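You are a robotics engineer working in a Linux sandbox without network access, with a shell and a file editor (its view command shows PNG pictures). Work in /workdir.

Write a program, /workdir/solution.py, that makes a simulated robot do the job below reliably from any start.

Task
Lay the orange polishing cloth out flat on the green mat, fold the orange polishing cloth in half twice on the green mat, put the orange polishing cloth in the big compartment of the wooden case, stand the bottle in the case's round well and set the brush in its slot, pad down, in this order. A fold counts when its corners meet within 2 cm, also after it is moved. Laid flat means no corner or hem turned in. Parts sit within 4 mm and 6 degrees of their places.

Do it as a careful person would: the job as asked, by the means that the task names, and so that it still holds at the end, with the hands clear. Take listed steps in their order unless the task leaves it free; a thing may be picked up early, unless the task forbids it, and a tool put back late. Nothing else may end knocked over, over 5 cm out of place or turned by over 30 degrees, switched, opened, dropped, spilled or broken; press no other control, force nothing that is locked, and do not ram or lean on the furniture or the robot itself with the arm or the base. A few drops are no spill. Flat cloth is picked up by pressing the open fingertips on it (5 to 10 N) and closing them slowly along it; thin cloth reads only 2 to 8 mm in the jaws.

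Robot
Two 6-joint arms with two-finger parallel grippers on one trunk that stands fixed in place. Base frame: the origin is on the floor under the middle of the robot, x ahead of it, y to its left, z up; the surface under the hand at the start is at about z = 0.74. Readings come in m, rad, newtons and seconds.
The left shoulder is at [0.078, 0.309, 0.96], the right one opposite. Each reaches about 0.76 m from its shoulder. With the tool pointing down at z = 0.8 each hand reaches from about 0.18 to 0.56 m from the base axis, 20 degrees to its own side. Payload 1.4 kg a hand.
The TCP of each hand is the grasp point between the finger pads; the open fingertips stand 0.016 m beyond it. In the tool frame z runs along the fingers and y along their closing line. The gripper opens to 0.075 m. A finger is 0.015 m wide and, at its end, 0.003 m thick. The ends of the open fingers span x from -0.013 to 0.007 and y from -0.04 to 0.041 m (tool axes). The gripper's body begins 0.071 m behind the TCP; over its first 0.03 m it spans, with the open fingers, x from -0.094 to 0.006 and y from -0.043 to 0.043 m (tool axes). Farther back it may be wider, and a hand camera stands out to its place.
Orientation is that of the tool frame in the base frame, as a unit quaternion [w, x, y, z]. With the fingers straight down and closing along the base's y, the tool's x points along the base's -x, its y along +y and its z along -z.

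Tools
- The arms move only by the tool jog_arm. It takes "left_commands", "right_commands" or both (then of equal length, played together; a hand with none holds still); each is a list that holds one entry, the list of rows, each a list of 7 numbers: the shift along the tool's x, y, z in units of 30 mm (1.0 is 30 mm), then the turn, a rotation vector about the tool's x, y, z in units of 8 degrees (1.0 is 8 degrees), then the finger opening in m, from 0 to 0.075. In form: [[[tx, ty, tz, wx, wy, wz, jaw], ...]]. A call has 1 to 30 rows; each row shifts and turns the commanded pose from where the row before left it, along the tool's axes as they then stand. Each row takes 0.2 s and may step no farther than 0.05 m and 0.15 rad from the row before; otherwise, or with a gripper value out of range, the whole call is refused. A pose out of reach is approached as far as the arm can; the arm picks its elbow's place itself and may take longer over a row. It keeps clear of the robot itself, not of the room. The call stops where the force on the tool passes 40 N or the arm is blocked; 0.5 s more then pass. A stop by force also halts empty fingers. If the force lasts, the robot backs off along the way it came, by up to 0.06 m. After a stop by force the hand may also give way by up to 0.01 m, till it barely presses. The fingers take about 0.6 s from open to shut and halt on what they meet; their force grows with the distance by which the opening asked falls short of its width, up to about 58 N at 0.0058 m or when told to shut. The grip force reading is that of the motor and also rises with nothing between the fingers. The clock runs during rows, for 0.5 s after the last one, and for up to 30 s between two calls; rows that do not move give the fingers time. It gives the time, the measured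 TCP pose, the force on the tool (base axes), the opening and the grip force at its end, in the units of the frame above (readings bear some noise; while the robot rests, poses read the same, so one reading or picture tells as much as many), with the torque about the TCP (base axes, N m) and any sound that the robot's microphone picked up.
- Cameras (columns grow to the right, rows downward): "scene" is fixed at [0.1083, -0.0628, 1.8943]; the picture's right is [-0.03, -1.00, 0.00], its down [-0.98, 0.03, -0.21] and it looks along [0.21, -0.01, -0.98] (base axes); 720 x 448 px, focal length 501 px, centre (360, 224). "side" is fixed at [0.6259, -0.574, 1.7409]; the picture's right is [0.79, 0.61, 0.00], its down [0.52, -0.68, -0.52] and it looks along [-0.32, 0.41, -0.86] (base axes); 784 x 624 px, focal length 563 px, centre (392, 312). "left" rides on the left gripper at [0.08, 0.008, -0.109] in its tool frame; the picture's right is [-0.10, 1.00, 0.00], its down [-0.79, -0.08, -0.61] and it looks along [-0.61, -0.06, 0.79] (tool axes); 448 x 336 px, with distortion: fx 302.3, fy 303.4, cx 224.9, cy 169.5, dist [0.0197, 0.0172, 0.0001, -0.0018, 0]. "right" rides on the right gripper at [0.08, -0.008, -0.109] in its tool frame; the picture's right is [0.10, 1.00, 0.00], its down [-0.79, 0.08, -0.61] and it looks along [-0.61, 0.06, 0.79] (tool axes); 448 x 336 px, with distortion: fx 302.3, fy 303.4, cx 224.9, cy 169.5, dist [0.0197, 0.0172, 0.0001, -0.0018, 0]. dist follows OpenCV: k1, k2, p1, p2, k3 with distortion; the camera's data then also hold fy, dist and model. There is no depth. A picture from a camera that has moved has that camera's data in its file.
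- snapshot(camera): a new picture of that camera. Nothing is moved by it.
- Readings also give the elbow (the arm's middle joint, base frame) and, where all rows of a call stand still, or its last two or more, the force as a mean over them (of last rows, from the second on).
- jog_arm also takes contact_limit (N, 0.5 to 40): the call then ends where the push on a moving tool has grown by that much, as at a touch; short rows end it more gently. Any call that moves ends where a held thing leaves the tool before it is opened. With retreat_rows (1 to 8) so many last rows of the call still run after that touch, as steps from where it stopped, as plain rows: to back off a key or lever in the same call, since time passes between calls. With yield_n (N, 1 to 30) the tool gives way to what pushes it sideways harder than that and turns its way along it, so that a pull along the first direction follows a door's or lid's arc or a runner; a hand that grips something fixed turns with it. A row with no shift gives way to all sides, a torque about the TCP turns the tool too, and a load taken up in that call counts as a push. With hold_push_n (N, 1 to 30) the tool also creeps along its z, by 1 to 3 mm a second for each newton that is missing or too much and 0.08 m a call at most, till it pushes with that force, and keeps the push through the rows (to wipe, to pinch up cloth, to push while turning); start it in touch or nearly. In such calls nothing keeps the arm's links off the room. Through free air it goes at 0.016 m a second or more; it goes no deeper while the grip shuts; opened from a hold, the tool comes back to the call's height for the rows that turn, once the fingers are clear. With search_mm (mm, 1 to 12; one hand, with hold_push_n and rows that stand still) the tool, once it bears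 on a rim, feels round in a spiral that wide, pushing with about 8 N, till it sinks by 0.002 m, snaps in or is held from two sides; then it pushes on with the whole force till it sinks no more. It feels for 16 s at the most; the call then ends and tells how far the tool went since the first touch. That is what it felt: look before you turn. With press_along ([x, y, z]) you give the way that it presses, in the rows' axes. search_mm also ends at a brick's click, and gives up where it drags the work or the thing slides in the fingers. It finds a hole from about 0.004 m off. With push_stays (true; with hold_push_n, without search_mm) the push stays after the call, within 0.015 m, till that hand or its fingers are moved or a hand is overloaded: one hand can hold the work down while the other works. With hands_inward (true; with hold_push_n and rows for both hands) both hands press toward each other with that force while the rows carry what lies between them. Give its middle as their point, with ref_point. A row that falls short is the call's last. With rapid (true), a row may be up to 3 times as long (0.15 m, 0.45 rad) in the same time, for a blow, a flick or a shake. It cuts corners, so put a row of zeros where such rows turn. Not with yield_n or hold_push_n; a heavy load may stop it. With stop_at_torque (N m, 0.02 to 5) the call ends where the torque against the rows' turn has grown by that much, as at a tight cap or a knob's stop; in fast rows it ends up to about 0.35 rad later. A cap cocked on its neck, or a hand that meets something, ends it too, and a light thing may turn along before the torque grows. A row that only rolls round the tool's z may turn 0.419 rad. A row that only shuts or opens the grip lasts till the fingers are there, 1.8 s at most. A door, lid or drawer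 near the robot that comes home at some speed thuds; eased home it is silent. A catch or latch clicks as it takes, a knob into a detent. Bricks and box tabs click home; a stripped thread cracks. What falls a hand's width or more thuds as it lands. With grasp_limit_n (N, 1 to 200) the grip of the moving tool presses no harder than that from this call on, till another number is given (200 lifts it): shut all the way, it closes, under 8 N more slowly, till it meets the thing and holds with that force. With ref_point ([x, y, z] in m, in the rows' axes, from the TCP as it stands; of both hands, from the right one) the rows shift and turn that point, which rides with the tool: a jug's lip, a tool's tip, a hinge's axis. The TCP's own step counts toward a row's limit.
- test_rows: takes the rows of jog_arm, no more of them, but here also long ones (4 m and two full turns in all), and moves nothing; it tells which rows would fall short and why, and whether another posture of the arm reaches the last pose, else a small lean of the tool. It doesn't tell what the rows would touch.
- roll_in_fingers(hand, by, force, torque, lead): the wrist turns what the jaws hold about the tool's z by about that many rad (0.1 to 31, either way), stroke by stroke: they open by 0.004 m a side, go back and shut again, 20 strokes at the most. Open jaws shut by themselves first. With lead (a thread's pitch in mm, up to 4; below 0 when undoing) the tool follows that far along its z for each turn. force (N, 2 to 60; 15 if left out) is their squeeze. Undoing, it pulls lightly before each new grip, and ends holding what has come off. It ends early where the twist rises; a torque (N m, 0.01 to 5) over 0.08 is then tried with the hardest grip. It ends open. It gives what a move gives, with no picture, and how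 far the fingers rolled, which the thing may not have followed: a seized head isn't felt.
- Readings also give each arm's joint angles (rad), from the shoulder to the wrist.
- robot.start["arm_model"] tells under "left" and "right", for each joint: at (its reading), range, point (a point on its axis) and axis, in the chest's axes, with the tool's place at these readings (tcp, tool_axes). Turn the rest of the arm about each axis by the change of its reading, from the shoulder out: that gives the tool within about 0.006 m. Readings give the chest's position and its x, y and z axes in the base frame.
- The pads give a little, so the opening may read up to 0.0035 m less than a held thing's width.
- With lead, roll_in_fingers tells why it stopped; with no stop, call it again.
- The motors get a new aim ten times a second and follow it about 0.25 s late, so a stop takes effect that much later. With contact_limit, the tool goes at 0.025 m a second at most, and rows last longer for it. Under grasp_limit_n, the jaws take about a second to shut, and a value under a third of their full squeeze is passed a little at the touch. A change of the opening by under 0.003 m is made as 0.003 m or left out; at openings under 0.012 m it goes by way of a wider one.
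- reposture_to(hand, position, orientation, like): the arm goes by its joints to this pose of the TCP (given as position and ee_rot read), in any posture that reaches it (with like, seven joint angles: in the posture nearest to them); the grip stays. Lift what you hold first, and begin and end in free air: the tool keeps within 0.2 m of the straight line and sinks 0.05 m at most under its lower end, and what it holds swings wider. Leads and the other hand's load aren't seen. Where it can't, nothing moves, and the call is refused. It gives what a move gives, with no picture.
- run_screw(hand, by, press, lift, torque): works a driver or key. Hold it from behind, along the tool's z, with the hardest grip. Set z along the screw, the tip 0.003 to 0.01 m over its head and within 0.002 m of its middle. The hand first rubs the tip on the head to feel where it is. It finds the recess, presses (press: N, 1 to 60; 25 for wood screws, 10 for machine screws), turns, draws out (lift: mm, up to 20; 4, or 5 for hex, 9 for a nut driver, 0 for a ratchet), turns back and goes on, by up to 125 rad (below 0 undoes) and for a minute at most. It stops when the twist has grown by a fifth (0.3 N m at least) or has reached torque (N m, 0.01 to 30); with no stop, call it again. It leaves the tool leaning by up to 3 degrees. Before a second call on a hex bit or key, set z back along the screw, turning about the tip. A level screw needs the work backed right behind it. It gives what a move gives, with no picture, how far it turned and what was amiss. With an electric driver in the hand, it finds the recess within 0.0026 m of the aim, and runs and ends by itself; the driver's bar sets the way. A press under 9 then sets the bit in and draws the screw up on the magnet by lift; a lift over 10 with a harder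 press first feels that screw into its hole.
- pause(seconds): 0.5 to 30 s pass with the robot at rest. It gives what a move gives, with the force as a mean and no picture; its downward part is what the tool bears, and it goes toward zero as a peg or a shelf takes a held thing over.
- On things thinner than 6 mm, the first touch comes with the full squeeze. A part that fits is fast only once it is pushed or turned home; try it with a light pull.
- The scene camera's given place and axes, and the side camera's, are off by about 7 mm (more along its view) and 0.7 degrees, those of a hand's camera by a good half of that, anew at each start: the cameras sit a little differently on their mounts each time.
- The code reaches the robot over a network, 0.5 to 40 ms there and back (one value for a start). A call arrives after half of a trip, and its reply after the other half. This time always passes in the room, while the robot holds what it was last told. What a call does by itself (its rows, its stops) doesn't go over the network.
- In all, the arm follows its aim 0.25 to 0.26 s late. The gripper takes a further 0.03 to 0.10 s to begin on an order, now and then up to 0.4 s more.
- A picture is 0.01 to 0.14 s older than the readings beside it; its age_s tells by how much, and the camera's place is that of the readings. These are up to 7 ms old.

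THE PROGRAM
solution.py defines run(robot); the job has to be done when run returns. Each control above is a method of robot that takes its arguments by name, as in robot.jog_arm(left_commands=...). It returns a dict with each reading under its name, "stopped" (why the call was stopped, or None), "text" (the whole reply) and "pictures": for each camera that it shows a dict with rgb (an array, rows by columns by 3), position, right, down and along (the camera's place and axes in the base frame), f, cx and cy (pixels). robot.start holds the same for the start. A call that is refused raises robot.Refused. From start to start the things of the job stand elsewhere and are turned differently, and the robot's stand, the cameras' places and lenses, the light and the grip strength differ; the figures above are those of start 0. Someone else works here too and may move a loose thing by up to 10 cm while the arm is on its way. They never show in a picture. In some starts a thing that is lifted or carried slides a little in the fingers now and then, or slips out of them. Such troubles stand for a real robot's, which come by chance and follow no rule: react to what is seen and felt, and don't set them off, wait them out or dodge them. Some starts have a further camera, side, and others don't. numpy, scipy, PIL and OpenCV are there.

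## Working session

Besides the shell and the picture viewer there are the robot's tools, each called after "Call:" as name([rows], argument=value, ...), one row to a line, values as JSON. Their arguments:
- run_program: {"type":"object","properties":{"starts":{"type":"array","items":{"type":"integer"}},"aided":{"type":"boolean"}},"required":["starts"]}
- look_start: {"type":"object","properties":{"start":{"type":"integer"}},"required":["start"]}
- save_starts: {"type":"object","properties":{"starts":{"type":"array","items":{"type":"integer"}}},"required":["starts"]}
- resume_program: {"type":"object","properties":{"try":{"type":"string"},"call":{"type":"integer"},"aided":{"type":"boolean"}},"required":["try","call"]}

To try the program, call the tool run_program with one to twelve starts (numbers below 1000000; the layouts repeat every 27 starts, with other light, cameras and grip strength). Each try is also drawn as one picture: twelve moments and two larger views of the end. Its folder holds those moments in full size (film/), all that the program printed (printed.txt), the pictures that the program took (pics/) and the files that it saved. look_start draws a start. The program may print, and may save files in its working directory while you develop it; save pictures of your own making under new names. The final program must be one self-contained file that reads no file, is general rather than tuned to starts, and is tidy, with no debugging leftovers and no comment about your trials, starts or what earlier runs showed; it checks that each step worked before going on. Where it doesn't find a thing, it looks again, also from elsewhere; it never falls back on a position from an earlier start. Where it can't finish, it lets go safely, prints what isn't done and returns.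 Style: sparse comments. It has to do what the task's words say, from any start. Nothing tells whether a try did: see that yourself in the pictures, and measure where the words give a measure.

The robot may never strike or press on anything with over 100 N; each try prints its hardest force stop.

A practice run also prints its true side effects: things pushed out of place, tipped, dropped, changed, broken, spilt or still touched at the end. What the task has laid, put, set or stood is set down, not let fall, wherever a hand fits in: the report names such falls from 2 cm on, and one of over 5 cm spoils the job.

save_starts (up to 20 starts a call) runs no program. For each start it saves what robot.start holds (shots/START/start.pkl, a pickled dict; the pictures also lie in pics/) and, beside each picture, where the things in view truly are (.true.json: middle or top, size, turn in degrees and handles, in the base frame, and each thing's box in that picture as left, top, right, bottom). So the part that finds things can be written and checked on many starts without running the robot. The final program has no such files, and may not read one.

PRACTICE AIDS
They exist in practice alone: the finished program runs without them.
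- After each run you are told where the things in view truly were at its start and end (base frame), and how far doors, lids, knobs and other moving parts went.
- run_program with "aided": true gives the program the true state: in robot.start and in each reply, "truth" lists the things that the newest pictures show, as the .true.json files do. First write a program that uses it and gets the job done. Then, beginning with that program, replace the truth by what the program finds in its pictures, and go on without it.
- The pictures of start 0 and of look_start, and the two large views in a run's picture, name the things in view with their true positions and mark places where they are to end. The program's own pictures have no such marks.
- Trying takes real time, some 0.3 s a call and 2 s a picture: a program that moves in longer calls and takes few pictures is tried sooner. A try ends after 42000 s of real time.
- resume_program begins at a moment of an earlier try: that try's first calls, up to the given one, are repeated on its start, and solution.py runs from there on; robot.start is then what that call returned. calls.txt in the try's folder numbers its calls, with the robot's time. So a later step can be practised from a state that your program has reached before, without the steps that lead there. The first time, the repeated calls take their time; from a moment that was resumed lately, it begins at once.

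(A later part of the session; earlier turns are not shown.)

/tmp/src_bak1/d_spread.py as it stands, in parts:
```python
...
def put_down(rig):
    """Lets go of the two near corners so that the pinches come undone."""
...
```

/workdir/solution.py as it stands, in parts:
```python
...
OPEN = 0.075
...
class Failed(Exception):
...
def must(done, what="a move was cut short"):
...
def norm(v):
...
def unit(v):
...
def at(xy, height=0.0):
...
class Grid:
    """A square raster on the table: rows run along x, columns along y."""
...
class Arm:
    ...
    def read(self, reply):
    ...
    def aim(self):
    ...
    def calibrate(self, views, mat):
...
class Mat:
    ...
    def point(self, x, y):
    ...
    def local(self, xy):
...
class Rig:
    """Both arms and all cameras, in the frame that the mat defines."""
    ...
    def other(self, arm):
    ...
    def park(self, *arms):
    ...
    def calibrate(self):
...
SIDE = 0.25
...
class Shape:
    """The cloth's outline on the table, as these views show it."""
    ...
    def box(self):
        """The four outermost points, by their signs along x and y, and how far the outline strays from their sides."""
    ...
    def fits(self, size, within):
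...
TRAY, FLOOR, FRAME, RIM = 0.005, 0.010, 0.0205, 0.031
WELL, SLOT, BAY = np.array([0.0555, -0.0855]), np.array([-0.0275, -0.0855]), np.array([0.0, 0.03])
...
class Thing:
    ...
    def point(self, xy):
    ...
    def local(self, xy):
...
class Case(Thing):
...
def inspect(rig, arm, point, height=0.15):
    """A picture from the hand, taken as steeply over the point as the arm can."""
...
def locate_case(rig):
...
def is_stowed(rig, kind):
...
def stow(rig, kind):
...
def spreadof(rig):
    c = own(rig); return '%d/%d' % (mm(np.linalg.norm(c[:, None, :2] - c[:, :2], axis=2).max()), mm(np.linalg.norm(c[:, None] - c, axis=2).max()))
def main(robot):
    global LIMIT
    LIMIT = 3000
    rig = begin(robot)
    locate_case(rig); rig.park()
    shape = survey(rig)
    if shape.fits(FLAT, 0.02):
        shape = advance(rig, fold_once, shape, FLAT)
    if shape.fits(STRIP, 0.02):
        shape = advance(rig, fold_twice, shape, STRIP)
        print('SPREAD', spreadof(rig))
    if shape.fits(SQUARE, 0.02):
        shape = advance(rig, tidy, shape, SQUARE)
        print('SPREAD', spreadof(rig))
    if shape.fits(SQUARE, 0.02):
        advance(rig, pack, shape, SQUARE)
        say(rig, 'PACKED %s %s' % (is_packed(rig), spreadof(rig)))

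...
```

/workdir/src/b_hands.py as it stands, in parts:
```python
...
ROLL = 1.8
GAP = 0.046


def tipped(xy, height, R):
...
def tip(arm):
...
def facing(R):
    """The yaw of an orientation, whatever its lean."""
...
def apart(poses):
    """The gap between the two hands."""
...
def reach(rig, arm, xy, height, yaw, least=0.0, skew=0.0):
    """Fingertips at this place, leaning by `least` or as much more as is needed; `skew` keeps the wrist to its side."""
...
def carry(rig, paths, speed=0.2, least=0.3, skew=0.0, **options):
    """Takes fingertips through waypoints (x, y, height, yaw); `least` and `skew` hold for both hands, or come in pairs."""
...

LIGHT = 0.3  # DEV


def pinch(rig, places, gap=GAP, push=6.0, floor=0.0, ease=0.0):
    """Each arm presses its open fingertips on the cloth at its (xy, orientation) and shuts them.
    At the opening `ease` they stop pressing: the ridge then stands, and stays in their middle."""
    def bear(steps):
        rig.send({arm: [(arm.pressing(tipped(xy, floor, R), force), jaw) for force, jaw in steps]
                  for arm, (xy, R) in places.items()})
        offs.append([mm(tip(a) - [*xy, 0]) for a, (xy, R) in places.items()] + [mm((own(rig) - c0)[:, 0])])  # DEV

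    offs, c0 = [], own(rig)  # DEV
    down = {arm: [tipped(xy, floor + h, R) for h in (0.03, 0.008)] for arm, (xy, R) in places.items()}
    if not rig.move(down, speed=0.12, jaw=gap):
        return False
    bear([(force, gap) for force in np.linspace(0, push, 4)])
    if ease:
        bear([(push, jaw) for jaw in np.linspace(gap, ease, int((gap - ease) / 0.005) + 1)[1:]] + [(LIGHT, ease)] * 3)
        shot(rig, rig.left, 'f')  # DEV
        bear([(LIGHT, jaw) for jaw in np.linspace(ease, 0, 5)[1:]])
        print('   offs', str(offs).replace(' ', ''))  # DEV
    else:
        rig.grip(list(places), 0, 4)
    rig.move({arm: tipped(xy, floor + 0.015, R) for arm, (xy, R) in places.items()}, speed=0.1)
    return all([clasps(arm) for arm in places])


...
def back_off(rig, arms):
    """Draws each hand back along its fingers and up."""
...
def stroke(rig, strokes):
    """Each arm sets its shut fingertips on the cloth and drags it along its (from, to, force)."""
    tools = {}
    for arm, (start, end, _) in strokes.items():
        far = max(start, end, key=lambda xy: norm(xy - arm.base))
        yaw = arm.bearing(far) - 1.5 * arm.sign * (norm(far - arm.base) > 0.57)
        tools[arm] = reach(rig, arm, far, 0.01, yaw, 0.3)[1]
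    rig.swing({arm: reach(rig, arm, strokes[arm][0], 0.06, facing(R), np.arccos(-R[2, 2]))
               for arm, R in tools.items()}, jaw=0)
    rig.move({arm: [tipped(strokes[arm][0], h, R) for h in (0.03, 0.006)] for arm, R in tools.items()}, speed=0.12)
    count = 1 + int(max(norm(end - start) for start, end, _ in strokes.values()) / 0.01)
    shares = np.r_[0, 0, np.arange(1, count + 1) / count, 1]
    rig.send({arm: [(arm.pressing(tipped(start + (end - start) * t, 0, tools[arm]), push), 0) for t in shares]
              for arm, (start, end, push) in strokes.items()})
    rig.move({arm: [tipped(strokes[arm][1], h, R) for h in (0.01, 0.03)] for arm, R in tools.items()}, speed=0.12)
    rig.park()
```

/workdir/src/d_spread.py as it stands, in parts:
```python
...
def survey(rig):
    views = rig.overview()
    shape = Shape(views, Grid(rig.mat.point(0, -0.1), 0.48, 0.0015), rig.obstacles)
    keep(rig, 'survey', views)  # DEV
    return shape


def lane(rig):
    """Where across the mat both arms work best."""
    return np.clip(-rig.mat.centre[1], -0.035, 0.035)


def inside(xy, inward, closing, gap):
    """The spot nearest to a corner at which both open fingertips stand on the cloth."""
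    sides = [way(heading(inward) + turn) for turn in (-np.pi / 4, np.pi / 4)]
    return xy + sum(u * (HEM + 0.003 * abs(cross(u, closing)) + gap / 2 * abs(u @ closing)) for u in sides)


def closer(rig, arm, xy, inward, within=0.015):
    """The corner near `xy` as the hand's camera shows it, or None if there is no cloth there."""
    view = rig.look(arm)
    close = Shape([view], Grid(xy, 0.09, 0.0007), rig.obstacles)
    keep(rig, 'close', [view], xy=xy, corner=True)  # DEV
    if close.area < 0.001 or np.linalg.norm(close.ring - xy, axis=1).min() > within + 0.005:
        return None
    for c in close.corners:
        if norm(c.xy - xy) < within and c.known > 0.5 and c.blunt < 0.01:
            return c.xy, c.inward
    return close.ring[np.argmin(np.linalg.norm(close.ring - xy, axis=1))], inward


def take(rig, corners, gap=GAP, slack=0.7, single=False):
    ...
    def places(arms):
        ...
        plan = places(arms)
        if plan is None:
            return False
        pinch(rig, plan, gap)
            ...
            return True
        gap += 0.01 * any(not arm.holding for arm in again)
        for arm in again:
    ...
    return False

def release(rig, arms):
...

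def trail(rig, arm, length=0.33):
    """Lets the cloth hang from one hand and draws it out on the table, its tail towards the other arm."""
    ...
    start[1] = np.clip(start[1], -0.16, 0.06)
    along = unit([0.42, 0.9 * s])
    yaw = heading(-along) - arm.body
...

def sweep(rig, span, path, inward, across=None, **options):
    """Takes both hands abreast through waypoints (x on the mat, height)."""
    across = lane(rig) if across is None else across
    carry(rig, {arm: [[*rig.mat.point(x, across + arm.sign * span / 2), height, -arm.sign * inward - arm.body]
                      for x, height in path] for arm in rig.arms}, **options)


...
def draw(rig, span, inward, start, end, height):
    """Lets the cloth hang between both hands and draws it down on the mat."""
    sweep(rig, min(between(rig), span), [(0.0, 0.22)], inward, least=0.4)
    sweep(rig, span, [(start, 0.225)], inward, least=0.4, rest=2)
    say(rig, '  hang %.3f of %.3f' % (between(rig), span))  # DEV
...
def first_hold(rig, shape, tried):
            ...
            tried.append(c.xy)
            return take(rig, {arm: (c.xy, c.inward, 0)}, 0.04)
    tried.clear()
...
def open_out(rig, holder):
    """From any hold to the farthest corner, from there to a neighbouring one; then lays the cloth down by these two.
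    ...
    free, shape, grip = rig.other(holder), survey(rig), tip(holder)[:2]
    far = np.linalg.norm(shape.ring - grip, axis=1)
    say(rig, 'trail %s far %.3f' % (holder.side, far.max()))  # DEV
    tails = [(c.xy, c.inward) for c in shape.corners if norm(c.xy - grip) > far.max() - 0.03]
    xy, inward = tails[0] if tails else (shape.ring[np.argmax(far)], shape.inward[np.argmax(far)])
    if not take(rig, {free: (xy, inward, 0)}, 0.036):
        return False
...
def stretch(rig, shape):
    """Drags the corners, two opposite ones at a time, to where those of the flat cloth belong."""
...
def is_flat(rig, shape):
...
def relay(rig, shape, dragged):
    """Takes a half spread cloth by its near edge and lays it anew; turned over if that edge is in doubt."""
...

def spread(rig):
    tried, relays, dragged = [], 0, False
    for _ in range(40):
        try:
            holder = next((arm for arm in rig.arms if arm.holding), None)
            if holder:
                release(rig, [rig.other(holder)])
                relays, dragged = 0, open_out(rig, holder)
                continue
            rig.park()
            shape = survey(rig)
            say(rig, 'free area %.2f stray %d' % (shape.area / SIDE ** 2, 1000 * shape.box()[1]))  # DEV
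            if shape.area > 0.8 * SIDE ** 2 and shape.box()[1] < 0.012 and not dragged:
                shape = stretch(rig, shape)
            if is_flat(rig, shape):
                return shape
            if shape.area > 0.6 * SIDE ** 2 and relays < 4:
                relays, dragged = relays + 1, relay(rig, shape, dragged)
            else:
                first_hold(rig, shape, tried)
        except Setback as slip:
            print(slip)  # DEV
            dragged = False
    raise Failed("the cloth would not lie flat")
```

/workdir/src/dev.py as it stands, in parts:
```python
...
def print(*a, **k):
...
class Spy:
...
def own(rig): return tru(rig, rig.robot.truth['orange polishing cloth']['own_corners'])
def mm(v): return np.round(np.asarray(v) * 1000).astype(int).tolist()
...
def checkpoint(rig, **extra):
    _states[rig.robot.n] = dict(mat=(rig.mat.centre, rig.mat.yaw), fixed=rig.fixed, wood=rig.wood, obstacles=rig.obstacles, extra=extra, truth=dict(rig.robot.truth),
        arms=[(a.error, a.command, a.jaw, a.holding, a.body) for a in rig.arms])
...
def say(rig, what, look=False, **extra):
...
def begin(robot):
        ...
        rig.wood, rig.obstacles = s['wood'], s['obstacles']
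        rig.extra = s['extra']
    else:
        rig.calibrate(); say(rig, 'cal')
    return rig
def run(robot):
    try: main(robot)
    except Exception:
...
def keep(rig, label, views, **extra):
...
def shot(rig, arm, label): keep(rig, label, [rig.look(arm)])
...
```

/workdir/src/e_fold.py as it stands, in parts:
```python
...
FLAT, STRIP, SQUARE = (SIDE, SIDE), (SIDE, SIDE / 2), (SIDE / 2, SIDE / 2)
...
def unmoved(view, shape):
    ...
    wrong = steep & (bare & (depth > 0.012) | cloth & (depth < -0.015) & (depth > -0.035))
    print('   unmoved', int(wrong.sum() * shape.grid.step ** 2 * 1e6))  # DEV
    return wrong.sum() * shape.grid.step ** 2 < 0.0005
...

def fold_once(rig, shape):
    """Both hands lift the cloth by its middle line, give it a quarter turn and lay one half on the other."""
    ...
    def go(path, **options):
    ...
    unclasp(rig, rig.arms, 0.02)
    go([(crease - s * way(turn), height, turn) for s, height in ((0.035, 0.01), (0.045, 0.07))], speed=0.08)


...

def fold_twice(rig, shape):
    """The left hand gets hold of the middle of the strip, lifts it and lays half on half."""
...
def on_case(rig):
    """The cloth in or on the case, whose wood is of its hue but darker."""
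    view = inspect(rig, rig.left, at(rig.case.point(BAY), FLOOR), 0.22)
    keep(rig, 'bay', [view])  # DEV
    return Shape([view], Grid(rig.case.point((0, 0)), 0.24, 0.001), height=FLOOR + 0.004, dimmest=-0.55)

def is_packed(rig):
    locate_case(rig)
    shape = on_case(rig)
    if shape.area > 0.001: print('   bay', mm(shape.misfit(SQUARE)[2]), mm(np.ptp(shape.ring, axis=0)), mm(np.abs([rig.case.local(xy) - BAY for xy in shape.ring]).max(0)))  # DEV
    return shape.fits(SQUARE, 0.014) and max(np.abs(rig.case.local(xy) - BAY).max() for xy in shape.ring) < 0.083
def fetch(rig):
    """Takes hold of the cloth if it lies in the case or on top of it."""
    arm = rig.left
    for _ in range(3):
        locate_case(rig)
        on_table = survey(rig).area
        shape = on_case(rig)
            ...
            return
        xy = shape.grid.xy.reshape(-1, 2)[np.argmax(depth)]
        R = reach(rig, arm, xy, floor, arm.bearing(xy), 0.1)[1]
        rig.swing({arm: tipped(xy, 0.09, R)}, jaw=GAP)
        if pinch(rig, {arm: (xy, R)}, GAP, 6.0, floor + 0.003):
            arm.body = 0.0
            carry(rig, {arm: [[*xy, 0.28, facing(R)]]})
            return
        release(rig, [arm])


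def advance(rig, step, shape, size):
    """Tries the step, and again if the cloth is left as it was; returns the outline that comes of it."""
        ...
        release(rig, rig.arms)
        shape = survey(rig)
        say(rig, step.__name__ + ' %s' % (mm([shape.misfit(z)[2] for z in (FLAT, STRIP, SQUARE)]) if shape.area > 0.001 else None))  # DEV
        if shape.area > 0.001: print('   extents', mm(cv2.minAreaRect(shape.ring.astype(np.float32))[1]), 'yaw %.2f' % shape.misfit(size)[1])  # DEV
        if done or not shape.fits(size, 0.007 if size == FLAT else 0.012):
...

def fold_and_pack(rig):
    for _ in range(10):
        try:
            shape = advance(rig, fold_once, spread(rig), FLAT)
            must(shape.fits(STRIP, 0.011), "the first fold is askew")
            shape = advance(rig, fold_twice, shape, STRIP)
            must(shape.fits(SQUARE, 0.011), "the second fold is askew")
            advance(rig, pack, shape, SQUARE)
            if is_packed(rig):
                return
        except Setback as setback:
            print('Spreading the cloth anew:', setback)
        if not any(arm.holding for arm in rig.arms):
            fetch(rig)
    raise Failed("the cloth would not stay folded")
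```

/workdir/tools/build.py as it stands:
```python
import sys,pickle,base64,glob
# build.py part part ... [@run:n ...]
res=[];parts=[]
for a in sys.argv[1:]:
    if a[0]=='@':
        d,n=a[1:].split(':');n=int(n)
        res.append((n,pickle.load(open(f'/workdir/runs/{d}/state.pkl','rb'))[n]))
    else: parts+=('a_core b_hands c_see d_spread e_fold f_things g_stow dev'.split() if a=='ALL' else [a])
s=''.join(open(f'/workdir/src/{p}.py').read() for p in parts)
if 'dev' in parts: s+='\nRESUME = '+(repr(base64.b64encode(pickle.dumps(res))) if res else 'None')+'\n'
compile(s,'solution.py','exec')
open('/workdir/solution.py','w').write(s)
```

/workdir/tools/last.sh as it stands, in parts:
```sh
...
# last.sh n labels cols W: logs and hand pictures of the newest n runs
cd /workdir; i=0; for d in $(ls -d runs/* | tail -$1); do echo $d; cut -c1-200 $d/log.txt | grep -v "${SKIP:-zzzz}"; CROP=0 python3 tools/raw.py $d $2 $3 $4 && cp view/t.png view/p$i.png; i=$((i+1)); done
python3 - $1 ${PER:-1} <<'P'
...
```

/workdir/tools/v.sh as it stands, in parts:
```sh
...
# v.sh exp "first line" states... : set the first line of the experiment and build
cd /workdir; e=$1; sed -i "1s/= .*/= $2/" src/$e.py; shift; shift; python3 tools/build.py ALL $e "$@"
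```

View /workdir/view/t.png

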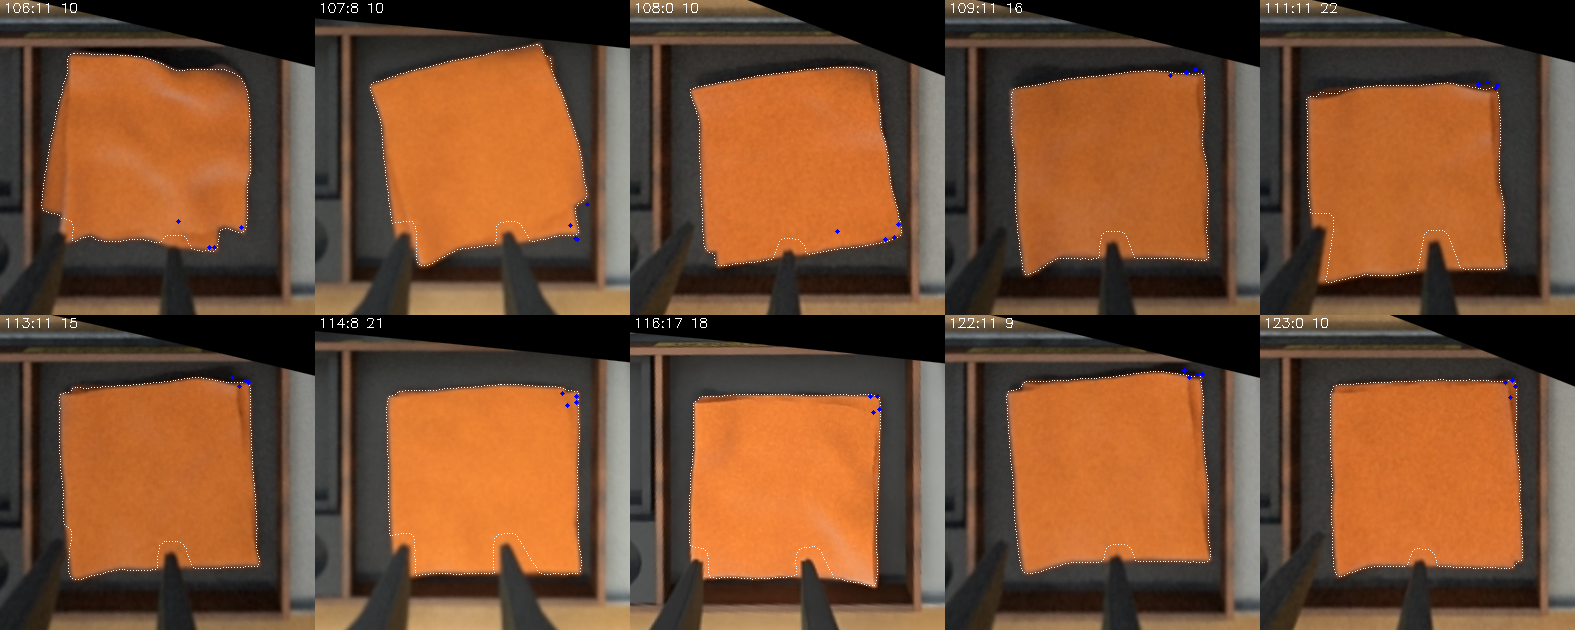

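```bash
cd /workdir && python3 - <<'P'
s=open('src/d_spread.py').read()
s=s.replace('''    keep(rig, 'survey', views)  # DEV
    return shape
''','''    keep(rig, 'survey', views)  # DEV
    return shape


def search(rig):
    """Looks for the cloth with the fixed cameras, then with each hand; None if the left hand has fetched it."""
    spots = ((rig.right, (0, -0.3)), (rig.right, (-0.15, -0.1)), (rig.right, (0.15, -0.4)), (rig.left, (-0.15, 0.1)),
             (rig.left, (0.15, 0.2)), (rig.left, (0, 0.5)))
    rig.park()
    shape = survey(rig)
    if shape.area < 0.003 and fetch(rig):
        return None
    for arm, spot in spots:
        if shape.area > 0.001:
            return shape
        xy = rig.mat.point(*spot)
        shape = Shape([inspect(rig, arm, at(xy), 0.25)], Grid(xy, 0.3, 0.0015), rig.obstacles)
        rig.park()
    raise Failed("the cloth is not to be seen")
''')
s=s.replace(".min() > within + 0.005:",".min() > 0.04:")
s=s.replace("gap += 0.01 * any(not arm.holding for arm in again)","gap = min(gap + 0.01 * any(not arm.holding for arm in again), 0.06)")
s=s.replace("along = unit([0.42, 0.9 * s])","along = unit([np.interp(mat.centre[0], (0.5, 0.575), (0.42, 0.42 if s > 0 else 0.1)), 0.9 * s])")
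s=s.replace('''    across = lane(rig) if across is None else across
    carry(rig, {arm: [[*rig.mat.point(x, across + arm.sign * span / 2), height, -arm.sign * inward - arm.body]
                      for x, height in path] for arm in rig.arms}, **options)
''','''    paths = {arm: [[*rig.mat.point(x, lane(rig) + arm.sign * span / 2), height, -arm.sign * inward - arm.body]
                   for x, height in path] for arm in rig.arms}
    for least, skew in np.linspace((0.4, 0), (0.8, 0.5), 6):
        if all(apart({arm: reach(rig, arm, w[:2], w[2], w[3], least, skew) for arm, w in zip(paths, stop)}) > 0.02
               for stop in zip(*paths.values())):
            break
    carry(rig, paths, least=least, skew=skew, **options)
''').replace("def sweep(rig, span, path, inward, across=None, **options):","def sweep(rig, span, path, inward, **options):").replace(", least=0.4)",")").replace(", least=0.4, ",", ")
s=s.replace("(c.xy, c.inward, 0)}, 0.04)","(c.xy, c.inward, 0)}, 0.042)").replace("(xy, inward, 0)}, 0.036)","(xy, inward, 0)}, 0.04)")
a=s.index("def spread(rig):")
s=s[:a]+'''def spread(rig):
    tried, relays, trails, dragged = [], 0, 0, False
    for _ in range(40):
        try:
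            holder = next((arm for arm in rig.arms if arm.holding), None)
            if holder and trails < 3:
                release(rig, [rig.other(holder)])
                relays, trails = 0, trails + 1
                dragged = open_out(rig, holder)
                continue
            put_down(rig)
            trails, shape = 0, search(rig)
            if shape is None:
                continue
            say(rig, 'free area %.2f stray %d' % (shape.area / SIDE ** 2, 1000 * shape.box()[1]))  # DEV
            if shape.area > 0.8 * SIDE ** 2 and shape.box()[1] < 0.012 and not dragged:
                shape = stretch(rig, shape)
            if is_flat(rig, shape):
                return shape
            if shape.area > 0.6 * SIDE ** 2 and relays < 4:
                relays, dragged = relays + 1, relay(rig, shape, dragged)
            else:
                first_hold(rig, shape, tried)
        except Setback as setback:
            print("Trying again:", setback)
            dragged = False
    raise Failed("the cloth would not lie flat")
'''
s=s.replace('''def trail(rig, arm''','''def put_down(rig):
    """Lowers whatever cloth the hands hold to the mat before they let go."""
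    arms = [arm for arm in rig.arms if arm.holding]
    if arms:
        middle = np.mean([tip(arm)[:2] for arm in arms], 0)
        shift = rig.mat.point(*np.clip(rig.mat.local(middle), (-0.08, -0.3), (0.1, 0.08))) - middle
        carry(rig, {arm: [[*(tip(arm)[:2] + shift), height, facing(arm.aim[1])] for height in (tip(arm)[2], 0.015)]
                    for arm in arms})
    release(rig, rig.arms)


def trail(rig, arm''')
s=s.replace("    rig.park()\n    shape = survey(rig)\n    if shape.area < 0.003","    shape = survey(rig)\n    if shape.area < 0.003")
s=s.replace('''    far = np.linalg.norm(shape.ring - grip, axis=1)
''','''    must(shape.area > 0.001, "the cloth is hidden")
    far = np.linalg.norm(shape.ring - grip, axis=1)
''')
open('src/d_spread.py','w').write(s)

s=open('src/e_fold.py').read()
s=s.replace('''for s, height in ((0.035, 0.01), (0.045, 0.07))], speed=0.08)
''','''for s, height in ((0.035, 0.01), (0.04, 0.05))], speed=0.08)
    for arm in rig.arms:
        back_off(rig, [arm])
        rig.park(arm)
''')
s=s.replace('''    view = inspect(rig, rig.left, at(rig.case.point(BAY), FLOOR), 0.22)
''','''    rig.left.jaw = OPEN
    view = inspect(rig, rig.left, at(rig.case.point(BAY), FLOOR), 0.24)
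''')
s=s.replace('''        else:
            return
        xy = shape.grid''','''        else:
            return False
        xy = shape.grid''').replace('''facing(R)]]})
            return
        release(rig, [arm])
''','''facing(R)]]})
            return True
        release(rig, [arm])
    return False
''')
a=s.index("def fold_and_pack(rig):")
s=s[:a]+'''def fold_and_pack(rig):
    for _ in range(10):
        try:
            shape = advance(rig, fold_once, spread(rig), FLAT)
            must(shape.fits(STRIP, 0.011), "the first fold is askew")
            shape = advance(rig, fold_twice, shape, STRIP)
            must(shape.fits(SQUARE, 0.016), "the second fold is askew")
            shape = advance(rig, tidy, shape, SQUARE)
            must(shape.fits(SQUARE, 0.009), "the second fold is askew")
            locate_case(rig)
            advance(rig, pack, shape, SQUARE)
            must(is_packed(rig), "the cloth does not lie folded in the case")
            return
        except Setback as setback:
            print("Spreading the cloth anew:", setback)
        if not any(arm.holding for arm in rig.arms):
            fetch(rig)
    raise Failed("the cloth would not stay folded")
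'''
s=s.replace('''    for _ in range(3):
        locate_case(rig)
        on_table''','''    for _ in range(3):
        rig.park()
        on_table''').replace('''def is_packed(rig):
    locate_case(rig)
''','''def is_packed(rig):
''')
s=s.replace("        if shape.area > 0.001: print('   extents'","        if shape.area > 0.001: print('   spread', spreadof(rig), 'extents'")
s=s.replace("print('   bay', ","print('   bay', spreadof(rig), ")
s=s.replace("    print('   unmoved', int(wrong.sum() * shape.grid.step ** 2 * 1e6))  # DEV","    if wrong.sum() * shape.grid.step ** 2 > 1e-4: print('   unmoved', int(wrong.sum() * shape.grid.step ** 2 * 1e6)); keep(rig, 'moved', [view])  # DEV")
open('src/e_fold.py','w').write(s)

s=open('src/b_hands.py').read()
s=s.replace("        print('   offs', str(offs).replace(' ', ''))  # DEV\n","").replace("        offs.append([mm(tip(a) - [*xy, 0]) for a, (xy, R) in places.items()] + [mm((own(rig) - c0)[:, 0])])  # DEV\n","").replace("    offs, c0 = [], own(rig)  # DEV\n","").replace("        shot(rig, rig.left, 'f')  # DEV\n","")
s=s.replace("LIGHT = 0.3  # DEV\n\n\n","").replace("GAP = 0.046\n","GAP = 0.046\nLIGHT = 0.3\n")
open('src/b_hands.py','w').write(s)

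open('src/h_run.py','w').write('''

# ---------------------------------------------------------------- the job

def job(rig):
    """Yields what is still to be done, before each step."""
    yield "the cloth, the bottle and the brush"
    rig.calibrate()
    locate_case(rig)
    say(rig, 'cal')  # DEV
    fold_and_pack(rig)
    yield "the bottle and the brush"
    stow(rig, Bottle)
    yield "the brush"
    stow(rig, Brush)
    yield "the bottle"
    if not is_stowed(rig, Bottle):
        stow(rig, Bottle)
    yield "the cloth"
    must(is_packed(rig), "it no longer lies folded in the case")


def run(robot):
    rig, left_over = Rig(robot), None
    try:
        for left_over in job(rig):
            pass
        print("The cloth, the bottle and the brush are in the case.")
    except (Failed, robot.Refused) as trouble:
        print("Not put away: %s (%s)." % (left_over, trouble))
        put_down(rig)
    rig.park()
''')
s=open('src/dev.py').read()
s=s.replace("def run(robot):\n","real_run = run\ndef spreadof(rig):\n    c = own(rig); return '%d/%d' % (mm(np.linalg.norm(c[:, None, :2] - c[:, :2], axis=2).max()), mm(np.linalg.norm(c[:, None] - c, axis=2).max()))\ndef run(robot):\n")
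s=s.replace("obstacles=rig.obstacles, extra","obstacles=rig.obstacles, case=rig.case and (rig.case.p, rig.case.R), extra")
s=s.replace("        rig.extra = s['extra']\n","        rig.extra = s['extra']\n        if s.get('case'): rig.case = Case(*s['case'])\n")
open('src/dev.py','w').write(s)
open('src/full.py','w').write('''def main(robot):
    global LIMIT
    LIMIT = 1500
    real_run(Spy(robot))
''')
s=open('tools/build.py').read().replace("g_stow dev","g_stow h_run dev"); open('tools/build.py','w').write(s)
P
python3 tools/build.py ALL full && python3 -m pyflakes solution.py 2>&1 | head; cat > tools/sum.sh <<'E'
#!/bin/bash
# sum.sh n: one line per stage of the newest n runs
cd /workdir; for d in $(ls -d runs/* | tail -$1); do python3 - $d <<'P'
import sys,re
d=sys.argv[1];out=[]
import numpy as np
for l in open(d+'/log.txt'):
    m=re.match(r'\[(\d+) (\d+)s\] +(\S+)',l)
    if m:
        n,t,w=m.groups()
        c=re.search(r'(\[\[.*\]\]) w',l)
        if w=='free': out.append('F'+l.split()[4][1:])
        elif w=='trail': out.append('t')
        elif w=='relay': out.append('R' if 'True' in l else 'r')
        elif w=='stretch': out.append('s'+l.split()[4])
        elif w=='fold_once':
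            c=np.array(eval(c.group(1)))[:,:2]; c=c[np.argsort(c[:,0])]
            out.append('\n   [%s %ss] f1 %s pairs %d %d'%(n,t,re.search(r'fold_once (\[.*?\]|None)',l).group(1).replace(' ',''),np.linalg.norm(c[0]-c[1]),np.linalg.norm(c[2]-c[3])))
        elif w in('fold_twice','tidy','pack'): out.append('[%s] %s %s'%(n,w[-5:],re.search(w+r' (\[.*?\]|None)',l).group(1).split(',')[-1].strip(' ]')))
        elif w=='stowed': out.append('[%s %ss]stowed'%(n,t))
    elif l.startswith('   spread'):
        if 'f1' not in out[-1]: out.append(l.split()[1])
    elif l.startswith('   bay'): out.append('BAY '+' '.join(l.split()[1:3]))
    elif re.match(r'   ! |EXC|Not put|The cloth|Spreading|Trying|  setback|SLIP|   no tool|   not there|   unmoved',l): out.append('{%s}'%re.sub(r'hand out of reach, approached as far as the arm can: row \d+|; the commanded.*|Spreading the cloth','',l.strip())[:110])
print(d[5:],' '.join(out))
P
done
E
chmod +x tools/sum.sh
```

```text
python3.13: No module named pyflakes
```

Call:
run_program(starts=[1,2,5,9,12,16,20,21], aided=true)

```text
start 1: the program ran to its end; ended at 639 s after 347 calls; force stops 0; side effects: none; picture: runs/124_start1/film.png
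truly, at the start (base frame, m): orange polishing cloth middle [0.497, -0.466, 0.757], its own corners [[0.425, -0.378, 0.741], [0.483, -0.442, 0.741], [0.597, -0.46, 0.741], [0.466, -0.53, 0.741]], 27% lying open; green mat top [0.525, -0.155, 0.74], turned -90.0 degrees; big compartment of the wooden case top [0.485, 0.198, 0.75], turned -90.0 degrees; cleaner bottle middle [0.554, 0.421, 0.789], turned 162.0 degrees; record brush middle [0.449, 0.332, 0.76], turned -81.0 degrees; cleaning job tray middle [0.485, 0.21, 0.747], turned -90.0 degrees; wooden case middle [0.485, 0.168, 0.758], turned -90.0 degrees
truly, at the end (base frame, m): orange polishing cloth middle [0.516, -0.121, 0.742], its own corners [[0.644, 0.002, 0.741], [0.642, -0.241, 0.741], [0.392, -0.247, 0.744], [0.39, 0.007, 0.743]], 98% lying open; green mat top [0.525, -0.155, 0.74], turned -90.0 degrees; big compartment of the wooden case top [0.485, 0.198, 0.75], turned -90.0 degrees; cleaner bottle middle [0.554, 0.421, 0.789], turned 162.0 degrees; record brush middle [0.449, 0.332, 0.76], turned -81.0 degrees; wooden case middle [0.485, 0.168, 0.758], turned -90.0 degrees; cleaning job tray middle [0.485, 0.21, 0.747], turned -90.0 degrees
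truly, parts that move: channel one fader slides from 0 (shut) to 70 (open) mm: 0 at the start, 0 to 0 on the way, 0 at the end; channel two fader slides from 0 (shut) to 70 (open) mm: 8 at the start, 8 to 8 on the way, 8 at the end; channel three fader slides from 0 (shut) to 70 (open) mm: 4 at the start, 4 to 4 on the way, 4 at the end; channel four fader slides from 0 (shut) to 70 (open) mm: 0 at the start, 0 to 0 on the way, 0 at the end; channel five fader slides from 0 (shut) to 70 (open) mm: 8 at the start, 8 to 8 on the way, 8 at the end

start 2: the program ran to its end; ended at 271 s after 154 calls; force stops 0; side effects: none; picture: runs/124_start2/film.png
truly, at the start (base frame, m): orange polishing cloth middle [0.508, -0.236, 0.757], its own corners [[0.471, -0.146, 0.741], [0.516, -0.216, 0.741], [0.597, -0.288, 0.741], [0.5, -0.174, 0.776]], 23% lying open; green mat top [0.525, -0.005, 0.74], turned -90.0 degrees; big compartment of the wooden case top [0.485, 0.348, 0.75], turned -90.0 degrees; cleaner bottle middle [0.54, 0.547, 0.789], turned 124.0 degrees; record brush middle [0.449, 0.482, 0.76], turned -81.0 degrees; cleaning job tray middle [0.485, 0.36, 0.747], turned -90.0 degrees; wooden case middle [0.485, 0.318, 0.758], turned -90.0 degrees
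truly, at the end (base frame, m): orange polishing cloth middle [0.468, -0.019, 0.745], its own corners [[0.48, 0.068, 0.743], [0.488, 0.06, 0.744], [0.487, 0.061, 0.741], [0.475, 0.061, 0.741]], 27% lying open; green mat top [0.525, -0.005, 0.74], turned -90.0 degrees; big compartment of the wooden case top [0.485, 0.348, 0.75], turned -90.0 degrees; cleaner bottle middle [0.54, 0.547, 0.789], turned 124.0 degrees; record brush middle [0.449, 0.482, 0.76], turned -81.0 degrees; channel one fader middle [0.485, -0.647, 0.789], slid to 0.0 (shut 0.0, open 0.07); wooden case middle [0.485, 0.318, 0.758], turned -90.0 degrees; channel two fader middle [0.481, -0.678, 0.789], slid to 0.008 (shut 0.0, open 0.07); channel three fader middle [0.466, -0.704, 0.789], slid to 0.004 (shut 0.0, open 0.07); channel four fader middle [0.451, -0.731, 0.789], slid to 0.0 (shut 0.0, open 0.07); cleaning job tray middle [0.485, 0.36, 0.747], turned -90.0 degrees; channel five fader middle [0.447, -0.762, 0.789], slid to 0.008 (shut 0.0, open 0.07); channel six fader middle [0.432, -0.788, 0.789], slid to 0.004 (shut 0.0, open 0.07)
truly, parts that move: channel one fader slides from 0 (shut) to 70 (open) mm: 0 at the start, 0 to 0 on the way, 0 at the end; channel two fader slides from 0 (shut) to 70 (open) mm: 8 at the start, 8 to 8 on the way, 8 at the end; channel three fader slides from 0 (shut) to 70 (open) mm: 4 at the start, 4 to 4 on the way, 4 at the end; channel four fader slides from 0 (shut) to 70 (open) mm: 0 at the start, 0 to 0 on the way, 0 at the end; channel five fader slides from 0 (shut) to 70 (open) mm: 8 at the start, 8 to 8 on the way, 8 at the end; channel six fader slides from 0 (shut) to 70 (open) mm: 4 at the start, 4 to 4 on the way, 4 at the end

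start 5: the program ran to its end; ended at 1501 s after 756 calls; force stops 0; side effects: care cloth is still touched; picture: runs/124_start5/film.png
truly, at the start (base frame, m): orange polishing cloth middle [0.467, -0.252, 0.757], its own corners [[0.46, -0.149, 0.741], [0.478, -0.227, 0.741], [0.525, -0.346, 0.741], [0.504, -0.221, 0.75]], 23% lying open; green mat top [0.475, 0.045, 0.74], turned -90.0 degrees; big compartment of the wooden case top [0.435, 0.398, 0.75], turned -90.0 degrees; cleaner bottle middle [0.495, 0.646, 0.789], turned -20.0 degrees; record brush middle [0.399, 0.532, 0.76], turned -81.0 degrees; cleaning job tray middle [0.435, 0.41, 0.747], turned -90.0 degrees; wooden case middle [0.435, 0.368, 0.758], turned -90.0 degrees
truly, at the end (base frame, m): orange polishing cloth middle [0.494, 0.026, 0.744], its own corners [[0.613, 0.154, 0.741], [0.406, 0.134, 0.772], [0.417, -0.098, 0.741], [0.606, -0.098, 0.742]], 79% lying open; green mat top [0.475, 0.045, 0.74], turned -90.0 degrees; big compartment of the wooden case top [0.435, 0.398, 0.75], turned -90.0 degrees; cleaner bottle middle [0.495, 0.646, 0.789], turned -20.0 degrees; record brush middle [0.399, 0.532, 0.76], turned -81.0 degrees; wooden case middle [0.435, 0.368, 0.758], turned -90.0 degrees; cleaning job tray middle [0.435, 0.41, 0.747], turned -90.0 degrees
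truly, parts that move: channel one fader slides from 0 (shut) to 70 (open) mm: 0 at the start, 0 to 0 on the way, 0 at the end; channel two fader slides from 0 (shut) to 70 (open) mm: 8 at the start, 8 to 8 on the way, 8 at the end; channel three fader slides from 0 (shut) to 70 (open) mm: 4 at the start, 4 to 4 on the way, 4 at the end; channel four fader slides from 0 (shut) to 70 (open) mm: 0 at the start, 0 to 0 on the way, 0 at the end; channel five fader slides from 0 (shut) to 70 (open) mm: 8 at the start, 8 to 8 on the way, 8 at the end; channel six fader slides from 0 (shut) to 70 (open) mm: 4 at the start, 4 to 4 on the way, 4 at the end; effect fader slides from 0 (shut) to 70 (open) mm: 0 at the start, 0 to 0 on the way, 0 at the end; group fader slides from 0 (shut) to 70 (open) mm: 0 at the start, 0 to 0 on the way, 0 at the end

start 9: the program ran to its end; ended at 427 s after 252 calls; force stops 0; side effects: none; picture: runs/124_start9/film.png
truly, at the start (base frame, m): orange polishing cloth middle [0.479, -0.374, 0.756], its own corners [[0.497, -0.263, 0.741], [0.505, -0.345, 0.741], [0.541, -0.465, 0.741], [0.406, -0.353, 0.741]], 30% lying open; green mat top [0.525, -0.105, 0.74], turned -90.0 degrees; big compartment of the wooden case top [0.485, 0.248, 0.75], turned -90.0 degrees; cleaner bottle middle [0.486, 0.496, 0.789], turned -94.0 degrees; record brush middle [0.449, 0.382, 0.76], turned -81.0 degrees; cleaning job tray middle [0.485, 0.26, 0.747], turned -90.0 degrees; wooden case middle [0.485, 0.218, 0.758], turned -90.0 degrees
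truly, at the end (base frame, m): orange polishing cloth middle [0.521, -0.07, 0.742], its own corners [[0.389, 0.056, 0.743], [0.643, 0.058, 0.741], [0.648, -0.193, 0.741], [0.4, -0.199, 0.741]], 99% lying open; green mat top [0.525, -0.105, 0.74], turned -90.0 degrees; big compartment of the wooden case top [0.485, 0.248, 0.75], turned -90.0 degrees; cleaner bottle middle [0.486, 0.496, 0.789], turned -94.0 degrees; record brush middle [0.449, 0.382, 0.76], turned -81.0 degrees; wooden case middle [0.485, 0.218, 0.758], turned -90.0 degrees; cleaning job tray middle [0.485, 0.26, 0.747], turned -90.0 degrees
truly, parts that move: channel one fader slides from 0 (shut) to 70 (open) mm: 0 at the start, 0 to 0 on the way, 0 at the end; channel two fader slides from 0 (shut) to 70 (open) mm: 8 at the start, 8 to 8 on the way, 8 at the end; channel three fader slides from 0 (shut) to 70 (open) mm: 4 at the start, 4 to 4 on the way, 4 at the end

start 12: the program ran to its end; ended at 1500 s after 761 calls; force stops 0; side effects: care cloth is still touched; picture: runs/124_start12/film.png
truly, at the start (base frame, m): orange polishing cloth middle [0.416, -0.271, 0.757], its own corners [[0.419, -0.165, 0.741], [0.415, -0.247, 0.741], [0.467, -0.361, 0.741], [0.456, -0.253, 0.741]], 25% lying open; green mat top [0.475, -0.005, 0.74], turned -90.0 degrees; big compartment of the wooden case top [0.435, 0.348, 0.75], turned -90.0 degrees; cleaner bottle middle [0.472, 0.583, 0.789], turned -25.0 degrees; record brush middle [0.399, 0.482, 0.76], turned -81.0 degrees; cleaning job tray middle [0.435, 0.36, 0.747], turned -90.0 degrees; wooden case middle [0.435, 0.318, 0.758], turned -90.0 degrees
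truly, at the end (base frame, m): orange polishing cloth middle [0.498, 0.033, 0.745], its own corners [[0.453, 0.17, 0.746], [0.39, -0.071, 0.744], [0.53, -0.111, 0.742], [0.533, 0.126, 0.745]], 64% lying open; green mat top [0.475, -0.005, 0.74], turned -90.0 degrees; big compartment of the wooden case top [0.435, 0.348, 0.75], turned -90.0 degrees; cleaner bottle middle [0.472, 0.583, 0.789], turned -25.0 degrees; record brush middle [0.399, 0.482, 0.76], turned -81.0 degrees; wooden case middle [0.435, 0.318, 0.758], turned -90.0 degrees; cleaning job tray middle [0.435, 0.36, 0.747], turned -90.0 degrees
truly, parts that move: channel one fader slides from 0 (shut) to 70 (open) mm: 0 at the start, 0 to 0 on the way, 0 at the end; channel two fader slides from 0 (shut) to 70 (open) mm: 8 at the start, 8 to 8 on the way, 8 at the end; channel three fader slides from 0 (shut) to 70 (open) mm: 4 at the start, 4 to 4 on the way, 4 at the end; channel four fader slides from 0 (shut) to 70 (open) mm: 0 at the start, 0 to 0 on the way, 0 at the end; channel five fader slides from 0 (shut) to 70 (open) mm: 8 at the start, 8 to 8 on the way, 8 at the end; channel six fader slides from 0 (shut) to 70 (open) mm: 4 at the start, 4 to 4 on the way, 4 at the end; effect fader slides from 0 (shut) to 70 (open) mm: 0 at the start, 0 to 0 on the way, 0 at the end

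start 16: the program ran to its end; ended at 168 s after 107 calls; force stops 0; side effects: none; picture: runs/124_start16/film.png
truly, at the start (base frame, m): orange polishing cloth middle [0.426, -0.453, 0.755], its own corners [[0.398, -0.351, 0.741], [0.427, -0.417, 0.741], [0.521, -0.516, 0.741], [0.377, -0.472, 0.741]], 26% lying open; green mat top [0.425, -0.105, 0.74], turned -90.0 degrees; big compartment of the wooden case top [0.385, 0.248, 0.75], turned -90.0 degrees; cleaner bottle middle [0.449, 0.489, 0.789], turned -152.0 degrees; record brush middle [0.349, 0.382, 0.76], turned -81.0 degrees; cleaning job tray middle [0.385, 0.26, 0.747], turned -90.0 degrees; wooden case middle [0.385, 0.218, 0.758], turned -90.0 degrees
truly, at the end (base frame, m): orange polishing cloth middle [0.418, -0.07, 0.742], its own corners [[0.3, 0.055, 0.754], [0.293, -0.193, 0.747], [0.545, -0.2, 0.742], [0.542, 0.052, 0.741]], 99% lying open; green mat top [0.425, -0.105, 0.74], turned -90.0 degrees; big compartment of the wooden case top [0.385, 0.248, 0.75], turned -90.0 degrees; cleaner bottle middle [0.449, 0.489, 0.789], turned -152.0 degrees; record brush middle [0.349, 0.382, 0.76], turned -81.0 degrees; wooden case middle [0.385, 0.218, 0.758], turned -90.0 degrees; cleaning job tray middle [0.385, 0.26, 0.747], turned -90.0 degrees
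truly, parts that move: channel one fader slides from 0 (shut) to 70 (open) mm: 0 at the start, 0 to 0 on the way, 0 at the end; channel two fader slides from 0 (shut) to 70 (open) mm: 8 at the start, 8 to 8 on the way, 8 at the end; channel three fader slides from 0 (shut) to 70 (open) mm: 4 at the start, 4 to 4 on the way, 4 at the end; channel four fader slides from 0 (shut) to 70 (open) mm: 0 at the start, 0 to 0 on the way, 0 at the end; channel five fader slides from 0 (shut) to 70 (open) mm: 8 at the start, 8 to 8 on the way, 8 at the end; channel six fader slides from 0 (shut) to 70 (open) mm: 4 at the start, 4 to 4 on the way, 4 at the end; effect fader slides from 0 (shut) to 70 (open) mm: 0 at the start, 0 to 0 on the way, 0 at the end

start 20: the program ran to its end; ended at 1504 s after 771 calls; force stops 1, the hardest at 40 N; side effects: care cloth is still touched; picture: runs/124_start20/film.png
truly, at the start (base frame, m): orange polishing cloth middle [0.439, -0.395, 0.749], its own corners [[0.407, -0.28, 0.741], [0.433, -0.361, 0.741], [0.535, -0.442, 0.739], [0.401, -0.453, 0.716]], 21% lying open; green mat top [0.425, -0.005, 0.74], turned -90.0 degrees; big compartment of the wooden case top [0.385, 0.348, 0.75], turned -90.0 degrees; cleaner bottle middle [0.468, 0.571, 0.789], turned 158.0 degrees; record brush middle [0.349, 0.482, 0.76], turned -81.0 degrees; cleaning job tray middle [0.385, 0.36, 0.747], turned -90.0 degrees; wooden case middle [0.385, 0.318, 0.758], turned -90.0 degrees
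truly, at the end (base frame, m): orange polishing cloth middle [0.437, -0.209, 0.755], its own corners [[0.401, -0.078, 0.745], [0.467, -0.25, 0.744], [0.495, -0.239, 0.749], [0.367, -0.175, 0.741]], 28% lying open; green mat top [0.425, -0.005, 0.74], turned -90.0 degrees; big compartment of the wooden case top [0.381, 0.356, 0.75], turned -88.0 degrees; cleaner bottle middle [0.468, 0.571, 0.789], turned 158.0 degrees; record brush middle [0.349, 0.482, 0.76], turned -81.0 degrees; channel one fader middle [0.385, -0.647, 0.789], slid to 0.0 (shut 0.0, open 0.07); wooden case middle [0.382, 0.326, 0.758], turned -88.0 degrees; channel two fader middle [0.381, -0.678, 0.789], slid to 0.008 (shut 0.0, open 0.07); cleaning job tray middle [0.385, 0.36, 0.747], turned -90.0 degrees; channel three fader middle [0.366, -0.705, 0.789], slid to 0.004 (shut 0.0, open 0.07)
truly, parts that move: channel one fader slides from 0 (shut) to 70 (open) mm: 0 at the start, 0 to 0 on the way, 0 at the end; channel three fader slides from 0 (shut) to 70 (open) mm: 4 at the start, 4 to 4 on the way, 4 at the end; channel two fader slides from 0 (shut) to 70 (open) mm: 8 at the start, 8 to 8 on the way, 8 at the end; channel four fader slides from 0 (shut) to 70 (open) mm: 0 at the start, 0 to 0 on the way, 0 at the end; channel five fader slides from 0 (shut) to 70 (open) mm: 8 at the start, 8 to 8 on the way, 8 at the end; channel six fader slides from 0 (shut) to 70 (open) mm: 4 at the start, 4 to 4 on the way, 4 at the end; effect fader slides from 0 (shut) to 70 (open) mm: 0 at the start, 0 to 0 on the way, 0 at the end

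start 21: the program ran to its end; ended at 334 s after 184 calls; force stops 0; side effects: none; picture: runs/124_start21/film.png
truly, at the start (base frame, m): orange polishing cloth middle [0.498, -0.327, 0.757], its own corners [[0.483, -0.223, 0.741], [0.485, -0.309, 0.741], [0.556, -0.415, 0.741], [0.536, -0.292, 0.741]], 26% lying open; green mat top [0.575, -0.055, 0.74], turned -90.0 degrees; big compartment of the wooden case top [0.535, 0.298, 0.75], turned -90.0 degrees; cleaner bottle middle [0.585, 0.518, 0.789], turned -89.0 degrees; record brush middle [0.499, 0.432, 0.76], turned -81.0 degrees; cleaning job tray middle [0.535, 0.31, 0.747], turned -90.0 degrees; wooden case middle [0.535, 0.268, 0.758], turned -90.0 degrees
truly, at the end (base frame, m): orange polishing cloth middle [0.572, -0.02, 0.741], its own corners [[0.695, 0.108, 0.745], [0.447, 0.102, 0.745], [0.445, -0.148, 0.741], [0.695, -0.144, 0.741]], 98% lying open; green mat top [0.575, -0.055, 0.74], turned -90.0 degrees; big compartment of the wooden case top [0.535, 0.298, 0.75], turned -90.0 degrees; cleaner bottle middle [0.585, 0.518, 0.789], turned -89.0 degrees; record brush middle [0.499, 0.432, 0.76], turned -81.0 degrees; wooden case middle [0.535, 0.268, 0.758], turned -90.0 degrees; cleaning job tray middle [0.535, 0.31, 0.747], turned -90.0 degrees
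truly, parts that move: channel one fader slides from 0 (shut) to 70 (open) mm: 0 at the start, 0 to 0 on the way, 0 at the end; channel two fader slides from 0 (shut) to 70 (open) mm: 8 at the start, 8 to 8 on the way, 8 at the end; channel three fader slides from 0 (shut) to 70 (open) mm: 4 at the start, 4 to 4 on the way, 4 at the end; channel four fader slides from 0 (shut) to 70 (open) mm: 0 at the start, 0 to 0 on the way, 0 at the end; channel five fader slides from 0 (shut) to 70 (open) mm: 8 at the start, 8 to 8 on the way, 8 at the end; channel six fader slides from 0 (shut) to 70 (open) mm: 4 at the start, 4 to 4 on the way, 4 at the end
```

```bash
cd /workdir; tools/sum.sh 8
```

```text
124_start1 F.29 t {no tool left [-24, 90]} t t {! 114 right  (row 5: joint 6 at its end (1 is at the shoulder); short by 0.002 m and 0.122 rad)} F.29 t {no tool left [-8, 29]} t {no tool left [-13, 29]} t {no tool left [-17, 24]} F.29 t {no tool left [-26, 22]} t {no tool left [-25, 11]} t {no tool left [-9, 21]} F.30 t {no tool left [-47, 12]} t t F.77 R F.97 r F.90 R F.88 s43 s16 s5 {unmoved 171} {EXC NameError: name 'rig' is not defined. Did you mean: 'Rig'? [('main', 2031), ('run', 1926), ('job', 1911), }
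124_start12 F.25 t F.00 R F.02 s5 {! 130 left  (row 2: the arm would meet the other arm; short by 0.025 m and 0.0 rad)} {! 131 left  (row 1: the arm would meet the other arm; short by 0.04 m and 0.052 rad)} 
   [138 235s] f1 [65,4,67] pairs 9 3 [166] twice 12 45/45 [183] tidy 22 77/77 { anew: the second fold is askew} F.30 t F.45 t {no tool left [-29, -120]} t F.26 t F.76 r F.43 t t {no tool left [-59, -73]} t F.99 r F.89 R F.98 s12 s12 s13 r F.86 R F.82 t F.90 r F.76 R F.99 s11 s10 s14 r F.85 R F.01 s11 s9 s7 t F.90 r F.76 r {Not put away: the cloth, the bottle and the brush (dev limit).} {EXC <run_path>.Failed: dev limit [('main', 2031), ('run', 1931), ('put_down', 1023), ('carry', 686), ('move', }
124_start16 F.39 t F.94 s17 s15 s4 {unmoved 382} {EXC NameError: name 'rig' is not defined. Did you mean: 'Rig'? [('main', 2031), ('run', 1926), ('job', 1911), }
124_start2 F.24 t F.01 s4 s5 {! 117 left  (row 2: the arm would meet the other arm; short by 0.007 m and 0.0 rad)} 
   [124 216s] f1 [67,8,72] pairs 16 10 [152] twice 5 13/13 {unmoved 105} {EXC NameError: name 'rig' is not defined. Did you mean: 'Rig'? [('main', 2031), ('run', 1926), ('job', 1911), }
124_start20 F.23 t F.74 R F.00 r F.89 r F.77 R F.01 t F.34 t t t F.42 t F.57 t t t F.23 t {no tool left [18, -132]} t t {! stopped 503 stopped in row 1 (right hand): the force on the tool passed its limit at 40 N (the readings are } F.26 t t t {! 609 left  (row 5: the arm would meet the other arm; short by 0.01 m and 0.035 rad)} F.53 t F.28 t t {! 716 right  (row 1: the arm would meet the other arm; short by 0.004 m and 0.017 rad)} t F.50 t {Not put away: the cloth, the bottle and the brush (dev limit).} {EXC <run_path>.Failed: dev limit [('main', 2031), ('run', 1931), ('put_down', 1023), ('carry', 686), ('move', }
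124_start21 F.24 t {! 66 left  (row 13: the arm is stretched; short by 0.01 m and 0.07 rad)} {! 80 left  (row 12: the arm is stretched; short by 0.02 m and 0.087 rad)} F.56 t F.94 r F.81 R F.99 s7 s4 {setback fold_once the cloth is out of reach} 
   [182 331s] f1 [4,68,67] pairs 250 252 {unmoved 371} {EXC NameError: name 'rig' is not defined. Did you mean: 'Rig'? [('main', 2031), ('run', 1926), ('job', 1911), }
124_start5 F.24 t F.74 R F.89 r F.76 R F.82 r F.72 t F.57 t t F.30 t F.73 r {! stopped 316 stopped in row 3 (left hand): the held thing left the tool} F.57 t F.26 t F.65 r F.64 r F.64 r {! stopped 452 stopped in row 3 (right hand): the held thing left the tool} F.78 R F.97 t F.57 t F.26 t F.30 t F.44 t {! stopped 718 stopped in row 3 (left hand): the held thing left the tool} F.68 R {Not put away: the cloth, the bottle and the brush (dev limit).} {EXC <run_path>.Failed: dev limit [('main', 2031), ('run', 1931), ('put_down', 1025), ('release', 1013), ('let_}
124_start9 F.30 t {! 61 left  (row 4: the arm would meet the other arm; short by 0.015 m and 0.052 rad)} {! 66 left  (row 3: the arm would meet the other arm; short by 0.009 m and 0.017 rad)} {! 71 left  (row 2: the arm would meet the other arm; short by 0.003 m and 0.0 rad)} t {! 83 left  (row 2: the arm would meet the other arm; short by 0.023 m and 0.0 rad)} {! 88 left  (row 3: the arm would meet the other arm; short by 0.007 m and 0.07 rad)} {! 113 left  (row 12: the arm is stretched; short by 0.005 m and 0.052 rad)} F.61 r {no tool left [17, 196]} F.61 r {no tool left [11, 194]} F.61 r {no tool left [17, 196]} F.61 r {no tool left [12, 195]} F.61 t F.90 s21 s29 s21 r F.79 R F.03 s5 {unmoved 308} {EXC NameError: name 'rig' is not defined. Did you mean: 'Rig'? [('main', 2031), ('run', 1926), ('job', 1911), }
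```

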